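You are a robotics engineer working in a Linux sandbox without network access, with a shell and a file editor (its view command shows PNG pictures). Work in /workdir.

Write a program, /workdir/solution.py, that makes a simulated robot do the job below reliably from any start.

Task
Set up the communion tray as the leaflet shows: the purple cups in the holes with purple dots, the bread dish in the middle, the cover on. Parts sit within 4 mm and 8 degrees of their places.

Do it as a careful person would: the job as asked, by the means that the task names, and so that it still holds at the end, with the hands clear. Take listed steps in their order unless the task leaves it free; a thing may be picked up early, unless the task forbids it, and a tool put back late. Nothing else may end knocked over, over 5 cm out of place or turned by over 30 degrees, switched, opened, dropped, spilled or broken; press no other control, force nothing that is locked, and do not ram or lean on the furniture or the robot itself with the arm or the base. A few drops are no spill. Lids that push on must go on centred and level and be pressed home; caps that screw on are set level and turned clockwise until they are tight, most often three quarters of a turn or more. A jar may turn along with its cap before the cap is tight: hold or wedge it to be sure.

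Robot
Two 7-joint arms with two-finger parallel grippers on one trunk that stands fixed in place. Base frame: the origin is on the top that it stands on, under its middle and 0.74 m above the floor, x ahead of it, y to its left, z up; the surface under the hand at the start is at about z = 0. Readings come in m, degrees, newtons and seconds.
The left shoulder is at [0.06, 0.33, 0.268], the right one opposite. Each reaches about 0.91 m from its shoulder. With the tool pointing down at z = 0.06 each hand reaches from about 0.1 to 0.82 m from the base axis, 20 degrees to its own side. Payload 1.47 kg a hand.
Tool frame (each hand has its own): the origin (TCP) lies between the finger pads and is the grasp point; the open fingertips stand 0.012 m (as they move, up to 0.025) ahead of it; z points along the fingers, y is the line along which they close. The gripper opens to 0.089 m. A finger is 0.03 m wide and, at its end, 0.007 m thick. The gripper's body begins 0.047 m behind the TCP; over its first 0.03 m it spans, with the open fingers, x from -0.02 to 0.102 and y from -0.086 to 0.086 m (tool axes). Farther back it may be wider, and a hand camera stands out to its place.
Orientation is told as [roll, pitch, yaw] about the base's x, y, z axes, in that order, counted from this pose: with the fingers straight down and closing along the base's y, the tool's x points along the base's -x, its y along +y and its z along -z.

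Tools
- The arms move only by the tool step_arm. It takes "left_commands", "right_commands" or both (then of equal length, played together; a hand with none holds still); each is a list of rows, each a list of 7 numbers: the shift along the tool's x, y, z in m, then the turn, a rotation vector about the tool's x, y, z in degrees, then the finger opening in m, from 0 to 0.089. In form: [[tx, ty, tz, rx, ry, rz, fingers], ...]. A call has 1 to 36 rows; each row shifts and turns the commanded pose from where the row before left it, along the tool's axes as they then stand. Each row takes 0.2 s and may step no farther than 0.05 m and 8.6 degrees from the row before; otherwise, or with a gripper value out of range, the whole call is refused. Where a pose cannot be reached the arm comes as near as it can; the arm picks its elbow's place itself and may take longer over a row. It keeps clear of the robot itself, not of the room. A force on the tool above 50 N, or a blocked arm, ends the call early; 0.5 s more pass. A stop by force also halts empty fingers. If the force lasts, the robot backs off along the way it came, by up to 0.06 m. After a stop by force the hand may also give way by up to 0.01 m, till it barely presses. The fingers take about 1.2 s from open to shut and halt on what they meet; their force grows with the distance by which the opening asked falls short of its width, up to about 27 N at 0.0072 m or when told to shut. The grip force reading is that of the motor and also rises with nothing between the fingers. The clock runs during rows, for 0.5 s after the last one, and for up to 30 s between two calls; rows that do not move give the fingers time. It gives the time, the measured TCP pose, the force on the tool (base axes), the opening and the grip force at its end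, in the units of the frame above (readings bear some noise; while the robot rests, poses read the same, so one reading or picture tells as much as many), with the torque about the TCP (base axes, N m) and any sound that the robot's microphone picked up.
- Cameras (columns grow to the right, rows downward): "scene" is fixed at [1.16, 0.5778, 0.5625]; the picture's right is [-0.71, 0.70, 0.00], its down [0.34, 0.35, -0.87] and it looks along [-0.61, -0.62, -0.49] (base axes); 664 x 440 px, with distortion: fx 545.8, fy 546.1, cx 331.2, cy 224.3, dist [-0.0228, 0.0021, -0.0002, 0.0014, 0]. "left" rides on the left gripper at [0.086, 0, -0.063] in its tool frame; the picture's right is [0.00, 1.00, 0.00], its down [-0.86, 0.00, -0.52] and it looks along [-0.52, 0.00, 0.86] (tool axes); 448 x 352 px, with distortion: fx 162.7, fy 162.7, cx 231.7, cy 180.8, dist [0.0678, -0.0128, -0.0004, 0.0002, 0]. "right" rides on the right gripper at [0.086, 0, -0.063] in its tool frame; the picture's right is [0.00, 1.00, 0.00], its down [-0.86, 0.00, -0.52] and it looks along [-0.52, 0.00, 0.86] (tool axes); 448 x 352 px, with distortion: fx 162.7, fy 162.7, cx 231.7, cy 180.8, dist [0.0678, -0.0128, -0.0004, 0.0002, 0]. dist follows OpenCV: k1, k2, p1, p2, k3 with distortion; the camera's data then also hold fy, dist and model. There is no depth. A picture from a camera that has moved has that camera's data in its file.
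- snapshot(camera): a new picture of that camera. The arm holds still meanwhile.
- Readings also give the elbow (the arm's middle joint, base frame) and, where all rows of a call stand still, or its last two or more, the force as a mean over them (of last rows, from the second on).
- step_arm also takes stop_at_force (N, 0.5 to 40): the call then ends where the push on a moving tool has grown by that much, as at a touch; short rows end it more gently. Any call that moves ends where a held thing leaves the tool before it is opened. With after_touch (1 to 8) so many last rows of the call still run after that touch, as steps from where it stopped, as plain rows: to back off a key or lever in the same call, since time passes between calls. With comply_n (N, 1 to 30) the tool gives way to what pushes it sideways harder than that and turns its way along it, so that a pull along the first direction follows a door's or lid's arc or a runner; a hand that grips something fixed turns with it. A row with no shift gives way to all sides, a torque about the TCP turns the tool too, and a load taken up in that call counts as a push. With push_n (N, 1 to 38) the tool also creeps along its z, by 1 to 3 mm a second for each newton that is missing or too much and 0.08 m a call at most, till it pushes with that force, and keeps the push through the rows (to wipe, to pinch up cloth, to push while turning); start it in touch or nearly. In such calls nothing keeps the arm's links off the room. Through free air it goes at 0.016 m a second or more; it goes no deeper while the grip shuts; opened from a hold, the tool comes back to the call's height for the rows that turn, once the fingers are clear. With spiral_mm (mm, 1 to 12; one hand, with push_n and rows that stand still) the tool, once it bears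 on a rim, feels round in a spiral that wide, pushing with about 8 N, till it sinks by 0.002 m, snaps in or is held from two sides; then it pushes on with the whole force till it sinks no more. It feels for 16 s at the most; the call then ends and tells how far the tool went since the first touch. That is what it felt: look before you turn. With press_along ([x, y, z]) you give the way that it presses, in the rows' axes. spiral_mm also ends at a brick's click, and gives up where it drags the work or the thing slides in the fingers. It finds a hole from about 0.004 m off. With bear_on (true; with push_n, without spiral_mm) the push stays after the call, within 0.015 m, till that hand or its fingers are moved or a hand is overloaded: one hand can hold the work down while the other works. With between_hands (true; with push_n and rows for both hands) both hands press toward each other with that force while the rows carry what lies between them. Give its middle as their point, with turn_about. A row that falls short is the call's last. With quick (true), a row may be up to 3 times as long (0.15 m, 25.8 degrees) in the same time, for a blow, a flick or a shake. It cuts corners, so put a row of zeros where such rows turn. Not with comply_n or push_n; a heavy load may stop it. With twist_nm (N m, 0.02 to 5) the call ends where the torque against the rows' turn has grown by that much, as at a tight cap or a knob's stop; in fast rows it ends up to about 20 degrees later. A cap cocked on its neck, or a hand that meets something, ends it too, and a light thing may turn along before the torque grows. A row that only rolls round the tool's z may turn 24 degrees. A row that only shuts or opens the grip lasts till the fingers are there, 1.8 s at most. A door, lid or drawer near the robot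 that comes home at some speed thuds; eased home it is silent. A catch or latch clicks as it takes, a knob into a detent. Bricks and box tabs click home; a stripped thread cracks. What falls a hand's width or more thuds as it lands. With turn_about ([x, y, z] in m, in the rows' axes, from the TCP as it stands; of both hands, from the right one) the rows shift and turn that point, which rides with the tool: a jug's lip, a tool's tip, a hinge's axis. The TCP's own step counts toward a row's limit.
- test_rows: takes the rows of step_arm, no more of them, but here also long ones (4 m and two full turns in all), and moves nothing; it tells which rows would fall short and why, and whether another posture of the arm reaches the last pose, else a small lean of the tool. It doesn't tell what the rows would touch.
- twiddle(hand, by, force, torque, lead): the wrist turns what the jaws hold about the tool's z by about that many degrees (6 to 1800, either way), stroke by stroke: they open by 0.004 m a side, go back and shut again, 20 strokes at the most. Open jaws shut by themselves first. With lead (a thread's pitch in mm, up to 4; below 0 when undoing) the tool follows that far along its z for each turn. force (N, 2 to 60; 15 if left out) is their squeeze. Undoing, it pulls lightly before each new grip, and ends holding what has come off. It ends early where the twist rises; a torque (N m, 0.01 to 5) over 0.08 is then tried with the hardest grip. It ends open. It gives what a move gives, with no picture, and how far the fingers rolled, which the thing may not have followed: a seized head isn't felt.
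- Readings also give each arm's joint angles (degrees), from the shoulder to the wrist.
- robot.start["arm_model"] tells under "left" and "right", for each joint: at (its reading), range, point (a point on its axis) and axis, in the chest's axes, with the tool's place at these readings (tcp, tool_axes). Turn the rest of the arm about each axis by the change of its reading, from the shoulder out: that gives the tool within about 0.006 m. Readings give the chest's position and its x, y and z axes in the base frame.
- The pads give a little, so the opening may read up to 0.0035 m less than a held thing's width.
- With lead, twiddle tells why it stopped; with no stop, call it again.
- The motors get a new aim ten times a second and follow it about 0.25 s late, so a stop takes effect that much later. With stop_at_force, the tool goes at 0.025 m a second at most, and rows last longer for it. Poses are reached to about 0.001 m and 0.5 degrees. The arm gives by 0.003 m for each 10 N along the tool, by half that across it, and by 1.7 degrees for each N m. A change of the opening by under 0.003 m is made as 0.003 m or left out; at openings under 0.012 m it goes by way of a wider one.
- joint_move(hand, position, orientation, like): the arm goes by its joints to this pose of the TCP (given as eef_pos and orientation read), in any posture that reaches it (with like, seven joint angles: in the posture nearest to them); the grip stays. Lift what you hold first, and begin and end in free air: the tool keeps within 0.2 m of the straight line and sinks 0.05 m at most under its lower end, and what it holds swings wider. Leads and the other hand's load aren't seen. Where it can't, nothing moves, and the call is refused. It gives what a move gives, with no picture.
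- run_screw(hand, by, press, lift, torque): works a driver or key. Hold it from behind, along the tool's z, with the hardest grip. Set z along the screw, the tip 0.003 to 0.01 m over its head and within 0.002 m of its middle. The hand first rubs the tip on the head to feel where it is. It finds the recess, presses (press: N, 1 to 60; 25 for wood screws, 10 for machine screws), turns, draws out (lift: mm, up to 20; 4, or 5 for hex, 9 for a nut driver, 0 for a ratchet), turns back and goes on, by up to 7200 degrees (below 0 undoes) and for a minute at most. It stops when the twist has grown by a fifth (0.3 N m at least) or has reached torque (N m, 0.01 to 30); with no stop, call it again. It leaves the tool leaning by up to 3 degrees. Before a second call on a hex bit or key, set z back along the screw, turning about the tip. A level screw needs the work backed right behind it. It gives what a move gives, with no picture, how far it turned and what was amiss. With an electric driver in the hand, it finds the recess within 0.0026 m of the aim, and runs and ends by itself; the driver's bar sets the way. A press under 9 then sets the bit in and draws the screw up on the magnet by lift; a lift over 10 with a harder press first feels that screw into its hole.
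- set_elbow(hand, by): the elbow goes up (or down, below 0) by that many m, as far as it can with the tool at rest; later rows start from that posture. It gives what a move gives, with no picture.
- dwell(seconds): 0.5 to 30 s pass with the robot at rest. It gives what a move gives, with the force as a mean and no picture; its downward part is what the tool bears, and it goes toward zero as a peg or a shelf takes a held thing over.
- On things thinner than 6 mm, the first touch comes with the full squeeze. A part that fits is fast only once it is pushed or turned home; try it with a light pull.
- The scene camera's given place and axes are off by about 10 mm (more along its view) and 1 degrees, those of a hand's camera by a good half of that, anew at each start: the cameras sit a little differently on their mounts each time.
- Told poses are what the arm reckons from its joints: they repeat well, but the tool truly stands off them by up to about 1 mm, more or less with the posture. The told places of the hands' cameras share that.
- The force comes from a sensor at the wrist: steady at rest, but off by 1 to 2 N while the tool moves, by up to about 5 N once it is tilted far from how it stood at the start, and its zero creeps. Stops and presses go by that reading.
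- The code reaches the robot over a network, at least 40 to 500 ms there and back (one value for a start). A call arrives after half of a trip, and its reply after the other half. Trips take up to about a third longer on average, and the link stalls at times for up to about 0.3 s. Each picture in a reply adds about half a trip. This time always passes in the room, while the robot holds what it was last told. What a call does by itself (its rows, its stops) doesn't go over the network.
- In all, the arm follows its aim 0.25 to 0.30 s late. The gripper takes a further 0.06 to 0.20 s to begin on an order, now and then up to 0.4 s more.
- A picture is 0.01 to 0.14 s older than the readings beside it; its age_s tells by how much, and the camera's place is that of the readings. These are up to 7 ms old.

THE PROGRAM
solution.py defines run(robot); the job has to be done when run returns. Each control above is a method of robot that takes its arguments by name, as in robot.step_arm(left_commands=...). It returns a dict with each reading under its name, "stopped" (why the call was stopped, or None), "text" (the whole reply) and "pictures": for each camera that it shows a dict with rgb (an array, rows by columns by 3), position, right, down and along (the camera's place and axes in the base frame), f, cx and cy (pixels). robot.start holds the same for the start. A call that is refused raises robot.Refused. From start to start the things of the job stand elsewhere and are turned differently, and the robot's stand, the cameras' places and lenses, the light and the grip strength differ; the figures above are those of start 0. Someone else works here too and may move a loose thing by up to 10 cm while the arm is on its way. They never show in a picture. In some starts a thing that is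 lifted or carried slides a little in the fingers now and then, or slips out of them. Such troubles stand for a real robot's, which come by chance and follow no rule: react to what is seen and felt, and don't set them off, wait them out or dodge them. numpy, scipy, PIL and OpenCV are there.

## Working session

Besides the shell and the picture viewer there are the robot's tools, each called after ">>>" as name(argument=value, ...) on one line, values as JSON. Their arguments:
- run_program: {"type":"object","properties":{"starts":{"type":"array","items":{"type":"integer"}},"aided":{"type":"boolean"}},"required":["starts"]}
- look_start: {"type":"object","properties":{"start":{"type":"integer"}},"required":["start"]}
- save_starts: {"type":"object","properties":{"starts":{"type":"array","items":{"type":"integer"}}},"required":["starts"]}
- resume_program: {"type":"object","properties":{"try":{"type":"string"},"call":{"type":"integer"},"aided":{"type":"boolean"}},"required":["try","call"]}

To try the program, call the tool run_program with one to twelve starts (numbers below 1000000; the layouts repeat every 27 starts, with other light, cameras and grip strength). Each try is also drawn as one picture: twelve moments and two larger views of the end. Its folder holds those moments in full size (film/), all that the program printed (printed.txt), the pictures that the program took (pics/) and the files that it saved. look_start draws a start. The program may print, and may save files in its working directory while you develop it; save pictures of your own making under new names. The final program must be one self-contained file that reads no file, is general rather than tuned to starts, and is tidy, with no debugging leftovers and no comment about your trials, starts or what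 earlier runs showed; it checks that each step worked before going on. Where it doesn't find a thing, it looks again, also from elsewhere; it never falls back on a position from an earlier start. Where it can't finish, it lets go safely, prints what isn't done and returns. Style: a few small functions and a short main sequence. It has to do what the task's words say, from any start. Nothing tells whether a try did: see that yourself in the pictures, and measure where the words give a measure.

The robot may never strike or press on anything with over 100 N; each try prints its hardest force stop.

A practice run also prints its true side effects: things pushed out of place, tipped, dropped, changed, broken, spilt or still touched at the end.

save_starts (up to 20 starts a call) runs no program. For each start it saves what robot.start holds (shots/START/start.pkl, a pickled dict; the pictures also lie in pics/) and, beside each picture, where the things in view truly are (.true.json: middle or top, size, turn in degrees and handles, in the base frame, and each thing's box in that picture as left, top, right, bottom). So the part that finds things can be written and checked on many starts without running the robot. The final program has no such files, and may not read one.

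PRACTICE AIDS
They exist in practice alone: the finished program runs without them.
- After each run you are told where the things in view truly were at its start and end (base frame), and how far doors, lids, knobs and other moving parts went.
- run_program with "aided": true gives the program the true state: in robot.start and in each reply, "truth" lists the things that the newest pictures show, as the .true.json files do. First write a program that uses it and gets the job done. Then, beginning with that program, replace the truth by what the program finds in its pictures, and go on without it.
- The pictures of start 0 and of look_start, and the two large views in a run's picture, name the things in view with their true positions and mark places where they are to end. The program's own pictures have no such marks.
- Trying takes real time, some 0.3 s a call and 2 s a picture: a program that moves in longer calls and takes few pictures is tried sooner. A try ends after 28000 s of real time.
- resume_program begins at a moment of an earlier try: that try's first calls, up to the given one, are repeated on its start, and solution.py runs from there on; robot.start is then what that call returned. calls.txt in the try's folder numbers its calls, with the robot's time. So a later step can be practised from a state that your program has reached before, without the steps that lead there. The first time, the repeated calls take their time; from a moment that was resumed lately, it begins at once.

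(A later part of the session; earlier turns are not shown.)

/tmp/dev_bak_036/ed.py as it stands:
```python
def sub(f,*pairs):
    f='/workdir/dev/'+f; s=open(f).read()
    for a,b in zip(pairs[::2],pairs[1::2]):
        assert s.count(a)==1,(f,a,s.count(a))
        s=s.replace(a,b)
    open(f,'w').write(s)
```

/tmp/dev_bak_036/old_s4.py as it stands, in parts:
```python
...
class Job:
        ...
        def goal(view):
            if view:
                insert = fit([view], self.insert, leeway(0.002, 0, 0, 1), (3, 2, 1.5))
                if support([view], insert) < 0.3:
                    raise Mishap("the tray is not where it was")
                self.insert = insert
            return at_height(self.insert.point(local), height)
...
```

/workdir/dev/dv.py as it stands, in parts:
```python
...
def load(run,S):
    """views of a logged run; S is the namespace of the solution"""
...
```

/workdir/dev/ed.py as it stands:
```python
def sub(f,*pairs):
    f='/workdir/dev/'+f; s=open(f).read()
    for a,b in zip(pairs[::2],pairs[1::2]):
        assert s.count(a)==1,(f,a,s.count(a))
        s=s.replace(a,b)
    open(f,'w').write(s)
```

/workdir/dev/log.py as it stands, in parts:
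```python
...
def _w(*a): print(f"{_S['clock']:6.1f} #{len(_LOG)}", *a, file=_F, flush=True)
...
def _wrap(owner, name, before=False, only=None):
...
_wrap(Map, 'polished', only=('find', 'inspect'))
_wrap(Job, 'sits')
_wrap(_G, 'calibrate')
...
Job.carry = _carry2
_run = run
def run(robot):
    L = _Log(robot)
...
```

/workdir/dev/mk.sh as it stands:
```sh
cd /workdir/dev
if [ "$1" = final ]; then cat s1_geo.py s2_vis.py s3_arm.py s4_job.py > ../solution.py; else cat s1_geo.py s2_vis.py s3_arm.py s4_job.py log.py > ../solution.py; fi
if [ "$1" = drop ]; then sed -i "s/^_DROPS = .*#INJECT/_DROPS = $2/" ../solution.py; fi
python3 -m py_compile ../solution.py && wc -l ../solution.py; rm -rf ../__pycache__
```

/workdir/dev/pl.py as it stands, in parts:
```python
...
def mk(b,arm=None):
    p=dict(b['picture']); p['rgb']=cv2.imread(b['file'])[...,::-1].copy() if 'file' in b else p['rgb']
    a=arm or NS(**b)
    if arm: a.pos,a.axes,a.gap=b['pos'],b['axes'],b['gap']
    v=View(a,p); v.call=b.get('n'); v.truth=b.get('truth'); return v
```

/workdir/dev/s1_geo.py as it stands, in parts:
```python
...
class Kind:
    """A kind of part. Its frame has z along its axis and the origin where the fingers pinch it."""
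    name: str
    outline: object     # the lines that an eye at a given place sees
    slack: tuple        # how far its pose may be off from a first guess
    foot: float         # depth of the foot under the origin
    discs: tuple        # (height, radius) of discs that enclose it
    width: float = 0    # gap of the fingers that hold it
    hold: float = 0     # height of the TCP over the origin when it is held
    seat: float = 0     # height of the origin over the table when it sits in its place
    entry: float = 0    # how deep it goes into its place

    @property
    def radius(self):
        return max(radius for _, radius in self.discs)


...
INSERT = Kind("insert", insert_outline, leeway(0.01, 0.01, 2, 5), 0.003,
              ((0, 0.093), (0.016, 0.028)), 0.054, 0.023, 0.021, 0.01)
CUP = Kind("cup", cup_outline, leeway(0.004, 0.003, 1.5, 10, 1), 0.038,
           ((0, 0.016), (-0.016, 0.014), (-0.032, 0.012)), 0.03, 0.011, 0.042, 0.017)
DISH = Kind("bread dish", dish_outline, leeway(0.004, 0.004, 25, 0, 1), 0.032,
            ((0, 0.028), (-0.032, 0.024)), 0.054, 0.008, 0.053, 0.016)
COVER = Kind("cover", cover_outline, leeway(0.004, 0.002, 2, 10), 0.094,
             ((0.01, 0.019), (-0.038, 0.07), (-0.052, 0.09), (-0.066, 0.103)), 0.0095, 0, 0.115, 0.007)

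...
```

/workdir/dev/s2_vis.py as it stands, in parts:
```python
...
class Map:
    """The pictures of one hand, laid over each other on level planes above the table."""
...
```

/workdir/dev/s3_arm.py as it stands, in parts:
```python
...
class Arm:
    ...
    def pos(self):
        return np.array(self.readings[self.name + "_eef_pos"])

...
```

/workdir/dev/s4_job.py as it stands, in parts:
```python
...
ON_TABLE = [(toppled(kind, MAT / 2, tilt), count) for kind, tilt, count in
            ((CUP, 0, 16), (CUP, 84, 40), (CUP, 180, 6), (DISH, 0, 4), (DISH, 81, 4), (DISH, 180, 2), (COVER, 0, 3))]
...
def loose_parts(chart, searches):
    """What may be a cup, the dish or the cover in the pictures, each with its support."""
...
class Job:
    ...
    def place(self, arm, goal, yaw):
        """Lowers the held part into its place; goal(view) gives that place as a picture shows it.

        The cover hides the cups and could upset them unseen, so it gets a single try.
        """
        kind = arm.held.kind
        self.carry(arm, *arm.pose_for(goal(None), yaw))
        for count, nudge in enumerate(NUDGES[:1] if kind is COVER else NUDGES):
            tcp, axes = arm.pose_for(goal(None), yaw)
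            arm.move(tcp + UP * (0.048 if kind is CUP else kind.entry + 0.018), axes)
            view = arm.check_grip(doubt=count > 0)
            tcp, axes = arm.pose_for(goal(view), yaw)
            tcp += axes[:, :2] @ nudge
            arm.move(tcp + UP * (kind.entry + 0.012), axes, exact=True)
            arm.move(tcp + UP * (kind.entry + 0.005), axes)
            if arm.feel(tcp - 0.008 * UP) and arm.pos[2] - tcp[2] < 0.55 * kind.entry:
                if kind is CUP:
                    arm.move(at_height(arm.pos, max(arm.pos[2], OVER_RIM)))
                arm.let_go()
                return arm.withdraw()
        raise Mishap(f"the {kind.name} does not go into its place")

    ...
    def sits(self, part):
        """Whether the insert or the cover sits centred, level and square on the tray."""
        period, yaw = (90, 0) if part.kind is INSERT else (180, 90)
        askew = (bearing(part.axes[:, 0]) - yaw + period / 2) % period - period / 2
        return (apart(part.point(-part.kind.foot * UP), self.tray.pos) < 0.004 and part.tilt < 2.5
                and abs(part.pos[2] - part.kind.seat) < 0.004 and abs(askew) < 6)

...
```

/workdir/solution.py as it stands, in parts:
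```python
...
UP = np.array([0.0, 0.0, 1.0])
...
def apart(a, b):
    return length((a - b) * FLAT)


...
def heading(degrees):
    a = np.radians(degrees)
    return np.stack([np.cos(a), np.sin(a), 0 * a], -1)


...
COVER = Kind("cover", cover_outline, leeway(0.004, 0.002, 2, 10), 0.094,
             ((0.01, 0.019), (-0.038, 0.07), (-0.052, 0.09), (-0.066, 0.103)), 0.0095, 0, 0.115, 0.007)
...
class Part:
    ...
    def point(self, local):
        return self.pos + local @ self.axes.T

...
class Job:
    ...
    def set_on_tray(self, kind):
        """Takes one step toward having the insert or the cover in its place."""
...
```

```bash
cd /workdir/dev; python3 - <<'E'
from ed import sub
sub('s4_job.py','''        period, yaw = (90, 0) if part.kind is INSERT else (180, 90)
''','''        period, yaw, proud = (90, 0, 0.004) if part.kind is INSERT else (180, 90, 0.0018)
''','''part.tilt < 2.5
                and abs(part.pos[2] - part.kind.seat) < 0.004 and abs(askew) < 6)''','''part.tilt < 2
                and -0.004 < part.pos[2] - part.kind.seat < proud and abs(askew) < 6)''')
E
cat > u56.py <<'E'
exec(open('/workdir/dev/pl2.py').read()); cv2.setNumThreads(1)
CS=pickle.load(open('table19.pkl','rb'))
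for i in eval(sys.argv[1]):
    c=CS[i]; t0=time.process_time(); F=[]
    for h in('right','left'): F+=[(s,p) for s,p in loose_parts(Map([mk(b) for b in c[h]]),ON_TABLE[-1:])]
    print(i,c['run'],f'{time.process_time()-t0:.0f}s',[f'{s:.2f} {p.pos.round(3)} t{p.tilt:.0f}' for s,p in F],flush=True)
E
python3 -c "
import pickle;print(len(pickle.load(open('table19.pkl','rb'))))"; (python3 u56.py "range(0,28,4)" > /tmp/a0.txt &  python3 u56.py "range(2,28,4)" > /tmp/a1.txt; wait); sort -n /tmp/a0.txt /tmp/a1.txt
```

```text
61
0 019_start0 5s ['0.59 [0.462 0.239 0.1  ] t0']
2 019_start0 5s ['0.61 [0.461 0.239 0.1  ] t1']
4 019_start0 5s ['0.61 [0.463 0.238 0.1  ] t0']
6 019_start0 5s ['0.63 [0.463 0.239 0.1  ] t1']
8 019_start13 5s ['0.63 [0.44  0.284 0.101] t0']
10 019_start13 5s ['0.50 [0.44  0.284 0.102] t1']
12 019_start13 5s ['0.58 [0.441 0.285 0.101] t0']
14 019_start15 5s ['0.68 [0.451 0.243 0.102] t0']
16 019_start15 4s ['0.61 [0.452 0.243 0.102] t1']
18 019_start15 8s ['0.55 [0.452 0.243 0.102] t0']
20 019_start4 5s ['0.58 [0.459 0.254 0.101] t0']
22 019_start4 4s ['0.62 [0.459 0.253 0.101] t1']
24 019_start4 5s ['0.61 [0.458 0.254 0.101] t0']
26 019_start7 7s ['0.57 [0.446 0.307 0.101] t1']
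```

```bash
cd /workdir/dev; python3 - <<'E'
from ed import sub
sub('log.py','''_run = run
''','''_SKEW = 0  #SKEW
_place = Job.place
def _place2(s, arm, goal, yaw):
    if arm.held.kind is COVER and _SKEW and not _S.get('skewed'):
        _S['skewed'] = 1; off = _SKEW * heading(float(int(abs(s.tray.pos).sum() * 1e6) % 360)); _w('INJECTED skew', off)
        return _place(s, arm, lambda view: goal(view) + off, yaw)
    return _place(s, arm, goal, yaw)
Job.place = _place2
_run = run
''')
sub('log.py',"_wrap(Job, 'sits')","_sits = Job.sits\ndef _sits2(s, p):\n    r = bool(_sits(s, p)); _w('  set_on_tray.sits', r, f'foot {apart(p.point(-p.kind.foot * UP), s.tray.pos) * 1000:.1f} z {(p.pos[2] - p.kind.seat) * 1000:.1f} tilt {p.tilt:.1f}'); return r\nJob.sits = _sits2")
E
cat >> mk.sh <<'E'
if [ "$1" = skew ]; then sed -i "s/^_SKEW = .*#SKEW/_SKEW = $2/" ../solution.py; fi
E
cd ..; sh dev/mk.sh skew 0.0065; grep -n "^_SKEW" solution.py; cat dev/fin.py
```

```text
1328 ../solution.py
1311:_SKEW = 0.0065
# true final state of the cups and the dish from an aided log (all views of the last check of the tray merged)
import pickle,sys,glob,numpy as np
for d in sorted(glob.glob(f'/workdir/runs/{sys.argv[1]}_*')):
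    L=pickle.load(open(d+'/log.pkl','rb')); S=[c[2]['truth'] for c in L if c[0]=='snapshot' and c[2].get('truth')]
    idx=[i for i,t in enumerate(S) if any('insert' in o['name'] for o in t) and any('n tray' in o['name'] for o in t) and sum('n cup' in o['name'] for o in t)>=8]
    t=S[idx[-1]]; ins=[o for o in t if 'insert' in o['name']][0]; c=np.array(ins['centre']); tray=[o for o in t if 'n tray' in o['name']][0]
    H=[c[:2]+.07*np.array([np.cos(a),np.sin(a)]) for a in np.radians(ins['yaw']+30*np.arange(12))]
    cups=[];dish=[]
    for i in idx[::-1][:5]:
        for o in S[i]:
            if 'n cup' in o['name'] and all(np.linalg.norm(np.subtract(o['centre'],p['centre']))>.01 for p in cups): cups.append(o)
            if 'dish' in o['name'] and not dish: dish.append(o)
    cov=[o for s in S for o in s if 'cover' in o['name']][-1]
    print(d[-12:],len(cups),'cups off %.1f'%max(1000*min(np.linalg.norm(h-o['centre'][:2]) for h in H) for o in cups),'tilt',max(o['tilt'] for o in cups),'z',max(o['centre'][2] for o in cups),
      '| dish',[('%.1f'%(1000*np.linalg.norm(c[:2]-o['centre'][:2])),o['tilt'],o['centre'][2]) for o in dish],'| insert',ins['yaw'],'%.1f'%(1000*np.linalg.norm(c[:2]-tray['centre'][:2])),'| cover',cov['yaw'],cov['tilt'],'%.1f'%(1000*np.linalg.norm(np.subtract(cov['centre'],tray['centre'])[:2])))
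```

>>> run_program(starts=[26,8,1,21,13], aided=true)

```text
start 26: the program ran to its end; ended at 876 s after 556 calls; force stops 0; side effects: none; picture: runs/059_start26/film.png
truly, at the start (base frame, m): communion tray middle [0.446, -0.035, 0.014], turned 3.0 degrees; cup insert middle [0.43, -0.4, 0.015], turned -93.0 degrees; communion cup middle [0.653, -0.26, 0.025], turned 92.0 degrees; communion cup middle [0.651, -0.193, 0.025], turned 92.0 degrees; communion cup middle [0.703, -0.32, 0.013], turned 123.0 degrees; communion cup middle [0.564, -0.281, 0.025], turned 3.0 degrees; communion cup middle [0.587, -0.195, 0.025], turned 92.0 degrees; communion cup middle [0.45, -0.249, 0.025], turned 87.0 degrees; communion cup middle [0.664, 0.351, 0.025], turned -90.0 degrees; communion cup middle [0.603, 0.375, 0.025], turned -73.0 degrees; communion cup middle [0.676, 0.162, 0.025], turned 83.0 degrees; communion cup middle [0.589, 0.149, 0.025], turned 93.0 degrees; communion cup middle [0.586, 0.216, 0.025], turned 93.0 degrees; communion cup middle [0.584, 0.318, 0.025], turned 139.0 degrees; bread dish middle [0.678, -0.44, 0.02], turned -82.0 degrees; tray cover middle [0.405, 0.328, 0.057], turned -105.0 degrees
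truly, at the end (base frame, m): communion tray middle [0.446, -0.035, 0.014], turned 3.0 degrees; tray cover middle [0.446, -0.033, 0.073], turned 90.0 degrees; drain board middle [0.514, -0.297, 0.003], turned 92.0 degrees; drain board middle [0.508, 0.246, 0.003], turned 93.0 degrees
Not as planned: the cup is not where it was.
Not as planned: the cover does not go into its place.
The tray is set up.

start 8: the program ran to its end; ended at 826 s after 551 calls; force stops 0; side effects: none; picture: runs/059_start8/film.png
truly, at the start (base frame, m): communion tray middle [0.444, -0.017, 0.014], turned 90.0 degrees; cup insert middle [0.463, -0.298, 0.015], turned 90.0 degrees; communion cup middle [0.539, -0.469, 0.019], turned -97.0 degrees; communion cup middle [0.679, -0.266, 0.025], turned 56.0 degrees; communion cup middle [0.628, -0.336, 0.025], turned -171.0 degrees; communion cup middle [0.489, -0.423, 0.025], turned -172.0 degrees; communion cup middle [0.615, -0.212, 0.025], turned -1.0 degrees; communion cup middle [0.601, -0.265, 0.025], turned 90.0 degrees; communion cup middle [0.652, 0.324, 0.025], turned 66.0 degrees; communion cup middle [0.665, 0.138, 0.025], turned 90.0 degrees; communion cup middle [0.496, 0.156, 0.025], turned 62.0 degrees; communion cup middle [0.601, 0.138, 0.025], turned 90.0 degrees; communion cup middle [0.601, 0.205, 0.025], turned 90.0 degrees; communion cup middle [0.601, 0.271, 0.025], turned 90.0 degrees; bread dish middle [0.657, -0.45, 0.019], turned 35.0 degrees; tray cover middle [0.424, 0.303, 0.058], turned 178.0 degrees
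truly, at the end (base frame, m): communion tray middle [0.444, -0.017, 0.014], turned 90.0 degrees; tray cover middle [0.444, -0.016, 0.073], turned 90.0 degrees; drain board middle [0.525, -0.298, 0.003], turned 90.0 degrees; drain board middle [0.525, 0.238, 0.003], turned 90.0 degrees
Not as planned: the cup is not where it was.
Not as planned: the bread dish is not between the fingers.
The tray is set up.

start 1: the program ran to its end; ended at 863 s after 578 calls; force stops 0; side effects: none; picture: runs/059_start1/film.png
truly, at the start (base frame, m): communion tray middle [0.529, -0.011, 0.014], turned 99.0 degrees; cup insert middle [0.463, -0.298, 0.015], turned 90.0 degrees; communion cup middle [0.665, -0.265, 0.025], turned 90.0 degrees; communion cup middle [0.689, -0.195, 0.025], turned -161.0 degrees; communion cup middle [0.61, -0.33, 0.025], turned 66.0 degrees; communion cup middle [0.529, -0.463, 0.013], turned -9.0 degrees; communion cup middle [0.601, -0.198, 0.025], turned 90.0 degrees; communion cup middle [0.601, -0.265, 0.025], turned 90.0 degrees; communion cup middle [0.666, 0.287, 0.025], turned 89.0 degrees; communion cup middle [0.64, 0.148, 0.025], turned 29.0 degrees; communion cup middle [0.662, 0.353, 0.025], turned -157.0 degrees; communion cup middle [0.669, 0.215, 0.025], turned -32.0 degrees; communion cup middle [0.601, 0.222, 0.025], turned 89.0 degrees; communion cup middle [0.602, 0.288, 0.025], turned 89.0 degrees; bread dish middle [0.644, -0.426, 0.022], turned -61.0 degrees; tray cover middle [0.426, 0.34, 0.057], turned 75.0 degrees
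truly, at the end (base frame, m): communion tray middle [0.528, -0.01, 0.014], turned 99.0 degrees; tray cover middle [0.529, -0.011, 0.073], turned -90.0 degrees; drain board middle [0.525, -0.298, 0.003], turned 90.0 degrees; drain board middle [0.526, 0.257, 0.003], turned 89.0 degrees
Not as planned: the cup is not between the fingers.
Not as planned: the cover does not go into its place.
The tray is set up.

start 21: the program ran to its end; ended at 1037 s after 758 calls; force stops 0; side effects: none; picture: runs/059_start21/film.png
truly, at the start (base frame, m): communion tray middle [0.495, -0.025, 0.014], turned 171.0 degrees; cup insert middle [0.463, -0.298, 0.015], turned 90.0 degrees; communion cup middle [0.652, -0.322, 0.025], turned 148.0 degrees; communion cup middle [0.675, -0.24, 0.025], turned -177.0 degrees; communion cup middle [0.586, -0.466, 0.019], turned -76.0 degrees; communion cup middle [0.604, -0.38, 0.025], turned 5.0 degrees; communion cup middle [0.601, -0.198, 0.025], turned 90.0 degrees; communion cup middle [0.52, -0.429, 0.025], turned -47.0 degrees; communion cup middle [0.62, 0.345, 0.025], turned -80.0 degrees; communion cup middle [0.508, 0.157, 0.025], turned 48.0 degrees; communion cup middle [0.665, 0.205, 0.025], turned 90.0 degrees; communion cup middle [0.601, 0.138, 0.025], turned 90.0 degrees; communion cup middle [0.573, 0.212, 0.025], turned 109.0 degrees; communion cup middle [0.609, 0.296, 0.025], turned -92.0 degrees; bread dish middle [0.672, -0.43, 0.022], turned 87.0 degrees; tray cover middle [0.416, 0.303, 0.057], turned 91.0 degrees
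truly, at the end (base frame, m): communion tray middle [0.495, -0.025, 0.014], turned 171.0 degrees; tray cover middle [0.496, -0.026, 0.073], turned 90.0 degrees; drain board middle [0.525, -0.298, 0.003], turned 90.0 degrees; drain board middle [0.525, 0.238, 0.003], turned 90.0 degrees
Not as planned: the cup is not between the fingers.
Not as planned: the left arm was stopped.
Not as planned: the cup is not between the fingers.
Not as planned: the cup is not between the fingers.
Not as planned: the cup is not between the fingers.
Not as planned: the cover does not go into its place.
The tray is set up.

start 13: the program ran to its end; ended at 794 s after 578 calls; force stops 0; side effects: none; picture: runs/059_start13/film.png
truly, at the start (base frame, m): communion tray middle [0.467, -0.009, 0.014], turned 90.0 degrees; cup insert middle [0.434, -0.327, 0.015], turned 80.0 degrees; communion cup middle [0.733, -0.217, 0.012], turned -79.0 degrees; communion cup middle [0.659, -0.336, 0.025], turned -28.0 degrees; communion cup middle [0.729, -0.402, 0.012], turned 64.0 degrees; communion cup middle [0.601, -0.331, 0.025], turned 90.0 degrees; communion cup middle [0.601, -0.198, 0.025], turned 90.0 degrees; communion cup middle [0.601, -0.265, 0.025], turned 90.0 degrees; communion cup middle [0.721, 0.328, 0.013], turned 100.0 degrees; communion cup middle [0.681, 0.36, 0.025], turned 176.0 degrees; communion cup middle [0.675, 0.2, 0.025], turned -68.0 degrees; communion cup middle [0.614, 0.164, 0.025], turned 96.0 degrees; communion cup middle [0.608, 0.23, 0.025], turned 96.0 degrees; communion cup middle [0.598, 0.328, 0.025], turned -48.0 degrees; bread dish middle [0.671, -0.463, 0.016], turned -6.0 degrees; tray cover middle [0.441,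 0.284, 0.058], turned 5.0 degrees
truly, at the end (base frame, m): communion tray middle [0.467, -0.009, 0.014], turned 90.0 degrees; tray cover middle [0.467, -0.009, 0.073], turned -90.0 degrees; drain board middle [0.526, -0.298, 0.003], turned 90.0 degrees; drain board middle [0.529, 0.255, 0.003], turned 96.0 degrees
Not as planned: the cover does not go into its place.
The tray is set up.
```

```bash
cd /workdir; python3 dev/fin.py 059; for s in 26 8 1 21 13; do echo "=== $s"; awk '/INJECTED/{f=1} f' runs/059_start$s/log.txt | grep -v "find.polished\|survey$\|^           <" | cut -c1-230 | head -60; done
```

```text
s/059_start1 12 cups off 2.1 tilt 0 z 0.023 | dish [('1.0', 0, 0.037)] | insert 90.0 1.0 | cover -90.0 0 1.4
/059_start13 12 cups off 2.2 tilt 0 z 0.023 | dish [('1.0', 0, 0.037)] | insert 91.0 1.0 | cover -90.0 0 0.0
/059_start21 12 cups off 2.0 tilt 0 z 0.023 | dish [('1.0', 0, 0.037)] | insert 90.0 1.4 | cover 90.0 0 1.4
/059_start26 12 cups off 1.7 tilt 0 z 0.023 | dish [('0.0', 0, 0.037)] | insert -90.0 1.0 | cover 90.0 0 2.0
s/059_start8 12 cups off 3.3 tilt 27 z 0.025 | dish [('1.4', 0, 0.037)] | insert 90.0 1.4 | cover 90.0 0 1.0
=== 26
 767.0 #655 INJECTED skew [0.00417812 0.00497929 0.        ]
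 767.0 #655 place [ left  90]
 775.6 #660   check_grip.best_fit [[v659] [<gold cover [ 0.4483 -0.027   0.094 ] t4 b90 d[-1.7  3.6  1. ] t1 y90.0> <gold cover [ 0.4483 -0.0287  0.0939] t2 b90 d[-1.7  2.2  0.9] t1 y90.0> <gold cover [ 0.4483 -0.0303  0.0939] t0 
 779.6 #663   feel True [-1.  -0.4 12.9] z 0.1205
 779.6 #663 MISHAP the cover does not go into its place
 779.6 #663 recover []
 779.6 #663 put_back [ left]
 789.3 #667   feel True [ 0.5 -0.5  9. ] z 0.0987
 790.9 #668   grip 0.0216 0.0215 0.1 [0.0, 0.3, 0.3]
 809.2 #682   inspect.polished [] -> [0.587 <gold cover [0.4005 0.3291 0.0524] t2 b74 d[-1.6 -0.8  0.4] t3 y-105.0>]
 824.9 #694   holes 13 ['0.78p', '0.56w', '0.80w', '0.82p', '0.79w', '0.75w', '0.81p', '0.72w', '0.77w', '0.82p', '0.79w', '0.73w', '0.93g'] < insert [ 0.4443 -0.0348  0.0195] t0 b-0 d[-2.7  0.2  0.5] t0 y-90.0> < tray [ 0.4439 -0
 824.9 #694 pick [ left <gold cover [0.4005 0.3291 0.0524] t2 b74 d[-1.6 -0.8  0.4] t3 y-105.0>]
 831.3 #700   inspect.polished [] -> [0.597 <gold cover [0.4004 0.329  0.0524] t2 b74 d[-1.7 -0.8  0.4] t3 y-105.0>]
 831.3 #700   pick.best_grasp [left] -> [0.012 [0.3993 0.3306 0.0994] M]
 837.1 #704   pick.fit [[v696 v699 v703]] -> <gold cover [0.4007 0.3294 0.0519] t3 b75 d[-1.4 -0.4 -0.1] t3 y-105.0>
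 837.1 #704     support 0.72
 837.1 #704     support 0.7
 841.3 #706   feel False [0.4 0.6 0.3] z 0.0992
 843.1 #707   grip 0.0025 0.0096 17.9 [-0.4, 0.6, 0.5]
 843.1 #707 place [ left  90]
 850.3 #712   check_grip.best_fit [[v711] [<gold cover [ 0.4436 -0.0317  0.0936] t4 b-89 d[-1.4  4.   5.5] t2 y90.0> <gold cover [ 0.4436 -0.0333  0.0935] t2 b-89 d[-1.4  2.5  5.5] t2 y90.0> <gold cover [ 0.4436 -0.0349  0.0934] t
 854.8 #715   feel True [-0.  -0.8  6.8] z 0.1201
 856.4 #716   grip 0.0216 0.0215 0.1 [-0.3, 0.2, 0.4]
 871.1 #729   inspect.polished [] -> [0.671 <gold cover [ 0.4435 -0.0341  0.0668] t1 b90 d[-2.5 -1.2 -1.2] t0 y90.0>]
 871.1 #729   set_on_tray.sits True foot 1.6 z -1.2 tilt 0.7
 875.4 #730 cpu 73.294046066 MB 371
=== 8
 794.2 #712 INJECTED skew [ 0.00168232 -0.00627852  0.        ]
 794.2 #712 place [ left  90]
 800.1 #717   check_grip.best_fit [[v716] [<gold cover [ 0.445  -0.0197  0.0934] t4 b-92 d[ 0.1  2.9 -0.6] t2 y90.0> <gold cover [ 0.445  -0.0214  0.0933] t2 b-92 d[ 0.1  1.5 -0.7] t2 y90.0> <gold cover [ 0.445  -0.023   0.0933] t
 804.9 #720   feel True [-0.4  0.4 11.4] z 0.119
 806.4 #721   grip 0.0216 0.0216 0.1 [-0.1, -0.7, 0.5]
 821.5 #734   inspect.polished [] -> [0.703 <gold cover [ 0.443  -0.0157  0.0661] t1 b90 d[-1.   0.3 -1.9] t0 y90.0>]
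 821.5 #734   set_on_tray.sits True foot 1.6 z -1.9 tilt 0.7
 825.6 #735 cpu 84.460594533 MB 435
=== 1
 761.5 #680 INJECTED skew [-0.00483044  0.00434935  0.        ]
 761.5 #680 place [ left  90]
 769.9 #685   check_grip.best_fit [[v684] [<gold cover [ 0.5248 -0.0026  0.0934] t4 b-90 d[0.8 3.  0.4] t1 y-90.0> <gold cover [ 0.5248 -0.0042  0.0933] t2 b-90 d[0.8 1.6 0.3] t1 y-90.0> <gold cover [ 0.5248 -0.0059  0.0933] t0 b-
 773.9 #688   feel True [ 1.  -0.2 12.6] z 0.1199
 773.9 #688 MISHAP the cover does not go into its place
 773.9 #688 recover []
 773.9 #688 put_back [ left]
 783.4 #692   feel True [-0.3  0.2  8.5] z 0.1006
 784.9 #693   grip 0.0216 0.0215 0.1 [0.5, -0.6, 0.3]
 799.7 #707   inspect.polished [] -> [0.622 <gold cover [0.4237 0.3424 0.052 ] t3 b74 d[ 0.6 -0.4 -0. ] t3 y75.0>]
 814.5 #719   holes 13 ['0.76p', '0.61w', '0.79w', '0.77p', '0.75w', '0.72w', '0.82p', '0.74w', '0.69w', '0.82p', '0.65w', '0.70w', '0.94g'] < insert [ 0.529  -0.0116  0.0195] t0 b1 d[ 1.  -0.6  0.5] t0 y90.0> < tray [ 0.5287 -0.0
 814.5 #719 pick [ left <gold cover [0.4237 0.3424 0.052 ] t3 b74 d[ 0.6 -0.4 -0. ] t3 y75.0>]
 820.5 #725   inspect.polished [] -> [0.630 <gold cover [0.4238 0.3427 0.0519] t3 b75 d[ 0.6 -0.1 -0.1] t3 y75.0>]
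 820.5 #725   pick.best_grasp [left] -> [0.012 [0.4225 0.3445 0.0989] M]
 826.0 #729   pick.fit [[v721 v724 v728]] -> <gold cover [0.4238 0.3424 0.0519] t3 b75 d[ 0.6 -0.4 -0.1] t3 y75.0>
 826.0 #729     support 0.72
 826.0 #729     support 0.69
 830.3 #731   feel False [-0.  -0.1 -0.5] z 0.0983
 832.0 #732   grip 0.0025 0.0099 18.3 [1.6, -0.2, 2.2]
 832.0 #732 place [ left  90]
 839.2 #737   check_grip.best_fit [[v736] [<gold cover [ 0.5282 -0.0075  0.0923] t4 b-90 d[ 0.2  3.1 -0.7] t1 y-90.0> <gold cover [ 0.5282 -0.0091  0.0923] t2 b-90 d[ 0.2  1.7 -0.8] t1 y-90.0> <gold cover [ 0.5282 -0.0108  0.0922]
 843.3 #740   feel True [-0.1 -0.2  8.1] z 0.1143
 844.8 #741   grip 0.0216 0.0215 0.1 [0.4, -0.4, 0.5]
 859.0 #754   inspect.polished [] -> [0.681 <gold cover [ 0.5284 -0.0123  0.0679] t1 b90 d[-0.6 -1.3 -0.1] t0 y-90.0>]
 859.0 #754   set_on_tray.sits True foot 0.9 z -0.1 tilt 0.6
 863.1 #755 cpu 75.343651711 MB 427
=== 21
 951.2 #935 INJECTED skew [3.9801021e-19 6.5000000e-03 0.0000000e+00]
 951.2 #935 place [ left  90]
 956.0 #940   check_grip.best_fit [[v939] [<gold cover [ 0.4953 -0.0153  0.0936] t4 b90 d[0.3 2.4 5.6] t1 y90.0> <gold cover [ 0.4953 -0.0169  0.0935] t2 b90 d[0.3 0.9 5.5] t1 y90.0> <gold cover [ 0.4953 -0.0185  0.0935] t0 b90 d[
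 959.3 #943   feel True [ 0.1  0.4 12.9] z 0.1244
 959.3 #943 MISHAP the cover does not go into its place
 959.3 #943 recover []
 959.3 #943 put_back [ left]
 966.5 #947   feel True [ 0.4  0.2 13.2] z 0.1047
 968.7 #948   grip 0.0215 0.0215 0.1 [0.3, 0.0, 0.3]
 981.9 #962   inspect.polished [] -> [0.663 <gold cover [0.4121 0.3049 0.053 ] t3 b90 d[-1.1  0.1  1. ] t3 y91.0>]
 993.7 #974   holes 13 ['0.72p', '0.60w', '0.79w', '0.85p', '0.76w', '0.80w', '0.84p', '0.81w', '0.83w', '0.85p', '0.80w', '0.70w', '0.94g'] < insert [ 0.4953 -0.0246  0.0195] t0 b0 d[-0.7 -0.6  0.5] t0 y90.0> < tray [ 0.4956 -0.0
 993.7 #974 pick [ left <gold cover [0.4121 0.3049 0.053 ] t3 b90 d[-1.1  0.1  1. ] t3 y91.0>]
 999.0 #980   inspect.polished [] -> [0.670 <gold cover [0.4122 0.3052 0.0528] t3 b91 d[-1.   0.3  0.8] t3 y91.0>]
 999.0 #980   pick.best_grasp [left] -> [0.012 [0.4104 0.3069 0.0997] M]
1004.5 #984   pick.fit [[v976 v979 v983]] -> <gold cover [0.4124 0.3055 0.0529] t3 b91 d[-0.7  0.6  0.9] t3 y91.0>
1004.5 #984     support 0.64
1004.5 #984     support 0.71
1008.3 #986   feel False [-0.6  0.1 -1. ] z 0.0988
1009.9 #987   grip 0.0025 0.01 13.8 [1.0, 0.4, 1.1]
1009.9 #987 place [ left  90]
1015.2 #992   check_grip.best_fit [[v991] [<gold cover [ 0.4953 -0.0212  0.0935] t4 b90 d[0.3 2.5 0.5] t2 y90.0> <gold cover [ 0.4953 -0.0228  0.0934] t2 b90 d[0.3 1.  0.4] t2 y90.0> <gold cover [ 0.4953 -0.0244  0.0934] t0 b90 d[
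1018.8 #995   feel True [0.4 0.  8.9] z 0.1148
1020.2 #996   grip 0.0215 0.0215 0.0 [0.2, -0.2, 0.4]
1032.9 #1009   inspect.polished [] -> [0.743 <gold cover [ 0.4954 -0.0261  0.0674] t0 b90 d[-0.6 -0.1 -0.6] t0 y90.0>]
1032.9 #1009   set_on_tray.sits True foot 1.1 z -0.6 tilt 0.4
1036.8 #1010 cpu 133.940550985 MB 425
=== 13
 707.9 #664 INJECTED skew [0.00568503 0.00315126 0.        ]
 707.9 #664 place [ left  90]
 713.3 #669   check_grip.best_fit [[v668] [<gold cover [ 0.4745 -0.0017  0.0939] t4 b-89 d[1.5 4.  0.9] t1 y-90.0> <gold cover [ 0.4745 -0.0033  0.0939] t2 b-89 d[1.5 2.5 0.9] t1 y-90.0> <gold cover [ 0.4745 -0.005   0.0938] t0 b-
 716.8 #672   feel True [-0.   0.1 15.8] z 0.1216
 716.8 #672 MISHAP the cover does not go into its place
 716.8 #672 recover []
 716.8 #672 put_back [ left]
 724.2 #676   feel True [ 0.5 -0.5  7.7] z 0.099
 725.6 #677   grip 0.0215 0.0218 0.0 [-0.4, -0.9, -0.7]
 739.1 #691   inspect.polished [] -> [0.623 <gold cover [0.4416 0.2848 0.053 ] t1 b4 d[0.6 0.8 0. ] t0 y3.0>]
 750.8 #703   holes 13 ['0.75p', '0.70w', '0.80w', '0.83p', '0.79w', '0.71w', '0.84p', '0.73w', '0.74w', '0.69p', '0.66w', '0.69w', '0.94g'] < insert [ 0.4686 -0.0081  0.0195] t0 b1 d[0.6 0.9 0.5] t0 y91.0> < tray [ 0.4683 -0.008 
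 750.8 #703 pick [ left <gold cover [0.4416 0.2848 0.053 ] t1 b4 d[0.6 0.8 0. ] t0 y3.0>]
 756.8 #709   inspect.polished [] -> [0.654 <gold cover [0.4416 0.2848 0.0531] t1 b3 d[0.7 0.8 0.1] t0 y3.0>]
 756.8 #709   pick.best_grasp [left] -> [0.012 [0.4423 0.2847 0.1001] M]
 760.4 #713   pick.fit [[v705 v708 v712]] -> <gold cover [0.441  0.2848 0.0532] t0 b3 d[0.  0.8 0.2] t0 y3.0>
 760.4 #713     support 0.73
 760.4 #713     support 0.69
 764.2 #715   feel False [-0.2 -0.3  0.1] z 0.1003
 765.6 #716   grip 0.0025 0.0099 15.8 [-0.7, -1.0, -0.8]
 765.6 #716 place [ left  90]
 771.3 #721   check_grip.best_fit [[v720] [<gold cover [ 0.4675 -0.0046  0.0931] t4 b-90 d[0.5 4.1 0.1] t1 y-90.0> <gold cover [ 0.4675 -0.0062  0.093 ] t2 b-90 d[0.5 2.6 0. ] t1 y-90.0> <gold cover [ 0.4675 -0.0078  0.093 ] t0 b-
 775.0 #724   feel True [-0.3 -0.9  8.9] z 0.1152
 776.4 #725   grip 0.0215 0.0218 0.1 [0.0, -0.8, -0.9]
 790.1 #738   inspect.polished [] -> [0.721 <gold cover [ 0.4682 -0.0082  0.0683] t0 b90 d[1.2 0.7 0.3] t0 y-90.0>]
 790.1 #738   set_on_tray.sits True foot 0.3 z 0.3 tilt 0.4
 793.6 #739 cpu 60.005893423 MB 364
```

```bash
cd /workdir; python3 - <<'E'
import pickle,numpy as np
L=pickle.load(open('runs/059_start8/log.pkl','rb'))
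for i,c in enumerate(L):
    if c[0]=='snapshot' and i>500:
        t=[o for o in c[2].get('truth') or [] if 'n cup' in o['name']]
        b=[(o['centre'],o['tilt']) for o in t if o['tilt']>3]
        print(i,c[1],len(t),b)
E
awk '$2>="#500"' runs/059_start8/log.txt | grep -v "find.polished\|^           <" | cut -c1-260 | tail -75
```

```text
503 {'camera': 'right'} 12 []
511 {'camera': 'right'} 12 []
514 {'camera': 'right'} 12 []
517 {'camera': 'right'} 12 []
521 {'camera': 'right'} 12 []
529 {'camera': 'right'} 12 []
537 {'camera': 'right'} 12 []
540 {'camera': 'right'} 12 []
543 {'camera': 'right'} 12 []
547 {'camera': 'right'} 12 []
555 {'camera': 'right'} 12 []
563 {'camera': 'right'} 12 []
566 {'camera': 'right'} 12 []
569 {'camera': 'right'} 12 []
573 {'camera': 'right'} 12 []
582 {'camera': 'right'} 12 []
585 {'camera': 'right'} 12 []
588 {'camera': 'right'} 12 []
591 {'camera': 'right'} 12 []
594 {'camera': 'right'} 12 []
597 {'camera': 'right'} 12 []
600 {'camera': 'right'} 12 []
603 {'camera': 'right'} 12 []
606 {'camera': 'right'} 12 []
610 {'camera': 'left'} 12 []
613 {'camera': 'left'} 12 []
616 {'camera': 'left'} 12 []
619 {'camera': 'left'} 12 []
622 {'camera': 'left'} 12 []
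625 {'camera': 'left'} 12 []
628 {'camera': 'left'} 12 []
631 {'camera': 'left'} 12 []
634 {'camera': 'left'} 12 []
637 {'camera': 'left'} 12 []
640 {'camera': 'left'} 12 []
643 {'camera': 'left'} 12 []
646 {'camera': 'left'} 12 []
650 {'camera': 'right'} 12 []
653 {'camera': 'right'} 12 []
657 {'camera': 'right'} 12 []
665 {'camera': 'right'} 12 []
672 {'camera': 'right'} 12 []
676 {'camera': 'left'} 12 []
679 {'camera': 'left'} 12 []
682 {'camera': 'left'} 12 []
685 {'camera': 'left'} 12 []
688 {'camera': 'left'} 12 []
691 {'camera': 'left'} 12 []
694 {'camera': 'left'} 12 []
698 {'camera': 'left'} 12 []
701 {'camera': 'left'} 12 []
704 {'camera': 'left'} 12 []
708 {'camera': 'left'} 12 []
716 {'camera': 'left'} 12 []
724 {'camera': 'left'} 12 [([0.41, 0.045, 0.025], 27)]
727 {'camera': 'left'} 12 [([0.41, 0.045, 0.025], 27)]
730 {'camera': 'left'} 12 [([0.41, 0.045, 0.025], 27)]
733 {'camera': 'left'} 12 [([0.41, 0.045, 0.025], 27)]
 564.9 #522     support 0.77
 564.9 #522     support 0.91
 568.6 #524   feel False [0.3 0.8 0.2] z 0.0554
 571.0 #525   grip 0.023 0.0316 27.4 [-0.3, -0.1, 0.1]
 571.0 #525 place [ right  -120.099]
 575.4 #530   check_grip.best_fit [[v529] [<white cup [ 0.5053 -0.0512  0.0713] t0 b3 d[ 0.3  0.8 -0.7] t1 y49.0>]] -> <white cup [ 0.5053 -0.0512  0.0706] t0 b3 d[ 0.3  0.8 -1.4] t1 y49.0>
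 575.4 #530   follow.best_fit [[v529] [< insert [ 0.4438 -0.0175  0.0195] t0 b-0 d[-0.2 -0.5  0.5] t0 y90.0> < insert [ 0.4468 -0.0175  0.0195] t0 b-0 d[ 2.8 -0.5  0.5] t0 y90.0> < insert [ 0.4453 -0.0149  0.0195] t0 b-0 d[1.3 2.1 0.5] t0 y90.0> < insert [ 0.4
 575.4 #530     support 0.66
 580.1 #533   feel True [-0.1  0.3  6.8] z 0.0527
 582.7 #535   grip 0.0432 0.0428 0.0 [-0.4, 0.0, -0.2]
 584.1 #538   holes 11 ['0.74w'] 
 584.1 #538 pick [ right <white cup [ 0.6275 -0.3356  0.0245] t2 b-0 d[-0.5  0.4 -0.5] t0 y-171.0> -240.423]
 588.5 #544   inspect.polished [] -> [0.914 <white cup [ 0.6271 -0.3355  0.0247] t2 b1 d[-0.9  0.5 -0.3] t0 y-171.0>]
 588.5 #544   pick.best_grasp [right] -> [0.012 [ 0.6279 -0.3358  0.0547] M]
 592.6 #548   pick.fit [[v540 v543 v547]] -> <white cup [ 0.6276 -0.3354  0.0249] t1 b1 d[-0.4  0.6 -0.1] t0 y-171.0>
 592.6 #548     support 0.5
 592.6 #548     support 0.91
 596.3 #550   feel False [ 0.2  0.1 -0.4] z 0.0544
 598.1 #551   grip 0.023 0.03 22.1 [-0.3, -0.2, 0.4]
 598.1 #551 place [ right  -240.423]
 604.0 #556   check_grip.best_fit [[v555] [<white cup [ 0.3826 -0.0509  0.0707] t0 b3 d[-0.4  0.1 -0.3] t0 y-169.0>]] -> <white cup [ 0.3826 -0.0509  0.0696] t0 b3 d[-0.4  0.1 -1.4] t0 y-169.0>
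 604.0 #556   follow.best_fit [[v555] [< insert [ 0.4438 -0.0168  0.0195] t0 b-0 d[-0.2  0.2  0.5] t0 y90.0> < insert [ 0.4468 -0.0168  0.0195] t0 b-0 d[2.8 0.2 0.5] t0 y90.0> < insert [ 0.4453 -0.0142  0.0195] t0 b-0 d[1.3 2.8 0.5] t0 y90.0> < insert [ 0.4423
 604.0 #556     support 0.66
 608.7 #559   feel True [-0.1  0.1  6.9] z 0.0525
 611.0 #561   grip 0.0412 0.0412 0.1 [-0.3, -0.1, 0.0]
 612.4 #564   holes 12 ['0.76w'] 
 612.4 #564 pick [ right <gold bread dish [ 0.6567 -0.4495  0.0173] t7 b0 d[-0.3  0.5 -1.7] t10 y35.0> -90.000]
 618.5 #570   inspect.polished [] -> [0.873 <gold bread dish [ 0.657  -0.4498  0.0194] t8 b1 d[-0.   0.2  0.4] t10 y35.0>]
 618.5 #570   pick.best_grasp [right] -> [0.012 [ 0.6571 -0.4533  0.0431] M]
 623.9 #574   pick.fit [[v566 v569 v573]] -> <gold bread dish [ 0.6569 -0.4497  0.0184] t9 b1 d[-0.1  0.3 -0.6] t10 y35.0>
 623.9 #574     support 0.72
 623.9 #574     support 0.88
 627.8 #576   feel False [0.  0.4 0.1] z 0.0422
 630.1 #577   grip 0.047 0.0552 27.2 [-0.4, -0.2, 0.4]
 630.1 #577 place [ right  -90.000]
 633.6 #579   STOP stopped in row 7 (right hand): the held thing left the tool; the commanded pose is now the measured one
 633.6 #579 MISHAP the bread dish is not between the fingers
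 633.6 #579   MOVE right [ 0.444 -0.017  0.102] [ 1.115e+02 -2.270e+02 -2.000e-01] [2.9, 15.6, 5.8, 119.6, 3.7, 44.6, -82.8]
 633.6 #579 recover []
 708.8 #647   holes 12 ['0.77p', '0.75w', '0.79w', '0.81p', '0.79w', '0.75w', '0.82p', '0.80w', '0.79w', '0.83p', '0.79w', '0.69w', '0.21w'] < insert [ 0.4434 -0.0168  0.0195] t0 b-0 d[-0.6  0.2  0.5] t0 y90.0> < tray [ 0.4432 -0.0176  0.014 ] t0 b0 d[-0.8 -0.
 708.8 #647 survey
 714.0 #648 pick [ right <gold bread dish [ 0.5846 -0.3215  0.0208] t1 b0 d[-0.4  0.5 -1.2] t0 y46.0> -90.000]
 718.1 #654   inspect.polished [] -> [0.931 <gold bread dish [ 0.5847 -0.3215  0.021 ] t1 b-0 d[-0.3  0.5 -1. ] t0 y46.0>]
 718.1 #654   pick.best_grasp [right] -> [0.012 [ 0.5852 -0.3212  0.045 ] M]
 722.8 #658   pick.fit [[v650 v653 v657]] -> <gold bread dish [ 0.5848 -0.3216  0.0218] t2 b-0 d[-0.2  0.4 -0.2] t0 y46.0>
 722.8 #658     support 0.72
 722.8 #658     support 0.93
 726.5 #660   feel False [-0.   0.9 -1.2] z 0.0446
 729.3 #661   grip 0.047 0.0544 27.7 [-0.8, -0.2, 0.4]
 729.3 #661 place [ right  -90.000]
 734.9 #666   check_grip.best_fit [[v665] [<gold bread dish [ 0.4428 -0.017   0.0703] t0 b2 d[-1.2  0.  -0.7] t1 y48.0>]] -> <gold bread dish [ 0.4428 -0.017   0.0701] t0 b2 d[-1.2  0.  -0.9] t1 y48.0>
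 734.9 #666   follow.best_fit [[v665] [< insert [ 0.4434 -0.0168  0.0195] t0 b-0 d[-0.6  0.2  0.5] t0 y90.0> < insert [ 0.4464 -0.0168  0.0195] t0 b-0 d[2.4 0.2 0.5] t0 y90.0> < insert [ 0.4449 -0.0142  0.0195] t0 b-0 d[0.9 2.8 0.5] t0 y90.0> < insert [ 0.4419
 734.9 #666     support 0.63
 739.5 #669   feel True [-0.   0.4  7.9] z 0.06
 741.1 #670   grip 0.0664 0.0668 0.1 [-0.5, -0.2, 0.0]
 742.5 #673   holes 13 ['0.85g'] 
 760.6 #686   inspect.polished [] -> [0.652 <gold cover [0.423  0.3027 0.0527] t3 b-2 d[-1.2 -0.1 -0.3] t3 y178.0>]
 777.0 #697   joint_move [36.0, 10.3, 4.7, 116.0, -1.0, 53.5, -48.7]
 777.0 #699   holes 13 ['0.76p', '0.73w', '0.80w', '0.81p', '0.79w', '0.75w', '0.82p', '0.75w', '0.80w', '0.81p', '0.81w', '0.73w', '0.93g'] < insert [ 0.4434 -0.0169  0.0195] t0 b-0 d[-0.6  0.1  0.5] t0 y90.0> < tray [ 0.4434 -0.0173  0.0141] t0 b0 d[-0.6 -0.
 777.0 #699 pick [ left <gold cover [0.423  0.3027 0.0527] t3 b-2 d[-1.2 -0.1 -0.3] t3 y178.0>]
 784.1 #705   inspect.polished [] -> [0.649 <gold cover [0.423  0.3032 0.0525] t3 b0 d[-1.1  0.4 -0.5] t3 y178.0>]
 784.1 #705   pick.best_grasp [left] -> [0.012 [0.4214 0.305  0.0994] M]
 788.1 #709   pick.fit [[v701 v704 v708]] -> <gold cover [0.4231 0.3035 0.0525] t3 b-3 d[-1.1  0.8 -0.5] t3 y178.0>
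 788.1 #709     support 0.75
 788.1 #709     support 0.71
 792.4 #711   feel False [-0.   0.1 -0.4] z 0.0991
 794.2 #712   grip 0.0025 0.0096 18.5 [-0.1, -0.8, 0.9]
 794.2 #712 INJECTED skew [ 0.00168232 -0.00627852  0.        ]
 794.2 #712 place [ left  90]
 800.1 #717   check_grip.best_fit [[v716] [<gold cover [ 0.445  -0.0197  0.0934] t4 b-92 d[ 0.1  2.9 -0.6] t2 y90.0> <gold cover [ 0.445  -0.0214  0.0933] t2 b-92 d[ 0.1  1.5 -0.7] t2 y90.0> <gold cover [ 0.445  -0.023   0.0933] t0 b-92 d[ 0.1  0.  -0.7] t2 y9
 804.9 #720   feel True [-0.4  0.4 11.4] z 0.119
 806.4 #721   grip 0.0216 0.0216 0.1 [-0.1, -0.7, 0.5]
 821.5 #734   inspect.polished [] -> [0.703 <gold cover [ 0.443  -0.0157  0.0661] t1 b90 d[-1.   0.3 -1.9] t0 y90.0>]
 821.5 #734   set_on_tray.sits True foot 1.6 z -1.9 tilt 0.7
 825.6 #735 cpu 84.460594533 MB 435
```

```bash
cd /workdir/dev; python3 - <<'E'
from ed import sub
sub('s1_geo.py','''    entry: float = 0    # how deep it goes into its place
''','''    entry: float = 0    # how deep it goes into its place
    play: float = 0     # how far above its seat it may stop and still be let go
''','0.054, 0.023, 0.021, 0.01)','0.054, 0.023, 0.021, 0.01, 0.0055)','0.03, 0.011, 0.042, 0.017)','0.03, 0.011, 0.042, 0.017, 0.009)','0.054, 0.008, 0.053, 0.016)','0.054, 0.008, 0.053, 0.016, 0.009)','0.0095, 0, 0.115, 0.007)','0.0095, 0, 0.115, 0.007, 0.0027)')
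sub('s4_job.py','< 0.55 * kind.entry:','< kind.play:')
E
awk 'length>120' s1_geo.py s2_vis.py s3_arm.py s4_job.py; cd ..; grep -n -B7 -A3 "MISHAP" runs/059_start21/log.txt | grep -v "find.polished\|follow.best" | cut -c1-220 | head -90
```

```text
68- 193.3 #208   pick.fit [[v200 v203 v207]] -> <purple cup [0.6196 0.3453 0.0251] t2 b1 d[-0.4  0.3  0.1] t0 y-80.0>
69- 193.3 #208     support 0.72
70- 193.3 #208     support 0.89
71- 196.6 #210   feel False [-0.2  0.  -0.2] z 0.0549
72- 198.8 #211   grip 0.023 0.0312 20.5 [0.4, -0.2, 0.1]
73- 198.8 #211 place [ left  90.321]
74- 200.2 #212   STOP stopped in row 2 (left hand): the held thing left the tool; the commanded pose is now the measured one
75: 200.2 #212 MISHAP the cup is not between the fingers
76- 200.2 #212 recover []
77- 201.0 #213   STOP stopped in row 1 (left hand): the held thing left the tool; the commanded pose is now the measured one
78: 202.0 #214 MISHAP the left arm was stopped
79- 202.0 #214   MOVE left [0.62  0.346 0.2  ] [  0.2  -0.3 -89.3] [-5.7, 24.7, 4.7, 104.3, -2.6, 51.3, -87.7]
80- 202.0 #214 recover []
81- 214.8 #224   joint_move [21.7, 27.9, -0.3, 87.3, 0.5, 65.4, 21.3]
--
118- 313.8 #321   pick.fit [[v313 v316 v320]] -> <purple cup [ 0.6526 -0.3225  0.0268] t2 b-0 d[ 0.6 -0.5  1.8] t0 y148.0>
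119- 313.8 #321     support 0.76
120- 313.8 #321     support 0.88
121- 316.8 #323   feel False [-0.3  0.6  0.3] z 0.0571
122- 318.9 #324   grip 0.023 0.0305 20.1 [-0.3, 0.3, 0.0]
123- 318.9 #324 place [ right  -179.714]
124- 321.6 #326   STOP stopped in row 5 (right hand): the held thing left the tool; the commanded pose is now the measured one
125: 321.6 #326 MISHAP the cup is not between the fingers
126- 321.6 #326   MOVE right [ 0.495 -0.094  0.111] [ 55.1 -82.4   0.5] [21.8, 16.6, -4.7, 116.2, 1.8, 47.3, 16.9]
127- 321.6 #326 recover []
128- 356.4 #363   joint_move [21.6, 32.9, -0.1, 79.4, 0.3, 67.9, 21.4]
--
149- 400.4 #406   pick.fit [[v398 v401 v405]] -> <purple cup [ 0.6048 -0.3805  0.0266] t2 b-0 d[ 0.8 -0.5  1.6] t0 y5.0>
150- 400.4 #406     support 0.72
151- 400.4 #406     support 0.87
152- 403.5 #408   feel False [-0.2  0.9 -0.2] z 0.0564
153- 405.7 #409   grip 0.023 0.0312 20.3 [-0.4, 0.1, 2.3]
154- 405.7 #409 place [ right  -179.696]
155- 409.4 #411   STOP stopped in row 7 (right hand): the held thing left the tool; the commanded pose is now the measured one
156: 409.4 #411 MISHAP the cup is not between the fingers
157- 409.4 #411   MOVE right [ 0.495 -0.094  0.111] [ 20.  -53.6  -0.3] [28.0, 12.6, -6.3, 122.2, 1.6, 44.9, 20.8]
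158- 409.4 #411 recover []
--
180- 489.4 #486   pick.best_grasp [right] -> [-0.006 [ 0.6347 -0.2333  0.0345] M]
181- 493.5 #490   pick.fit [[v482 v485 v489]] -> <purple cup [ 0.6306 -0.2353  0.02  ] t85 b23 d[ 0.6 -0.3  1. ] t84 y116.0>
182- 493.5 #490     support 0.61
183- 493.5 #490     support 0.73
184- 496.6 #492   feel False [0.1 0.3 0.3] z 0.0343
185- 498.8 #493   grip 0.023 0.0295 20.2 [-0.5, -0.1, 0.0]
186- 503.2 #495   STOP stopped in row 9 (right hand): the held thing left the tool; the commanded pose is now the measured one
187: 503.2 #495 MISHAP the cup is not between the fingers
188- 503.2 #495 recover []
--
410- 946.0 #932     support 0.71
411- 949.8 #934   feel False [-0.3  1.  -0.4] z 0.0995
412- 951.2 #935   grip 0.0025 0.0095 13.4 [0.8, 0.3, 1.2]
413- 951.2 #935 INJECTED skew [3.9801021e-19 6.5000000e-03 0.0000000e+00]
414- 951.2 #935 place [ left  90]
415- 956.0 #940   check_grip.best_fit [[v939] [<gold cover [ 0.4953 -0.0153  0.0936] t4 b90 d[0.3 2.4 5.6] t1 y90.0> <gold cover [ 0.4953 -0.0169  0.0935] t2 b90 d[0.3 0.9 5.5] t1 y90.0> <gold cover [ 0.4953 -0.0185  0.0
416- 959.3 #943   feel True [ 0.1  0.4 12.9] z 0.1244
417: 959.3 #943 MISHAP the cover does not go into its place
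418- 959.3 #943 recover []
419- 959.3 #943 put_back [ left]
420- 966.5 #947   feel True [ 0.4  0.2 13.2] z 0.1047
```

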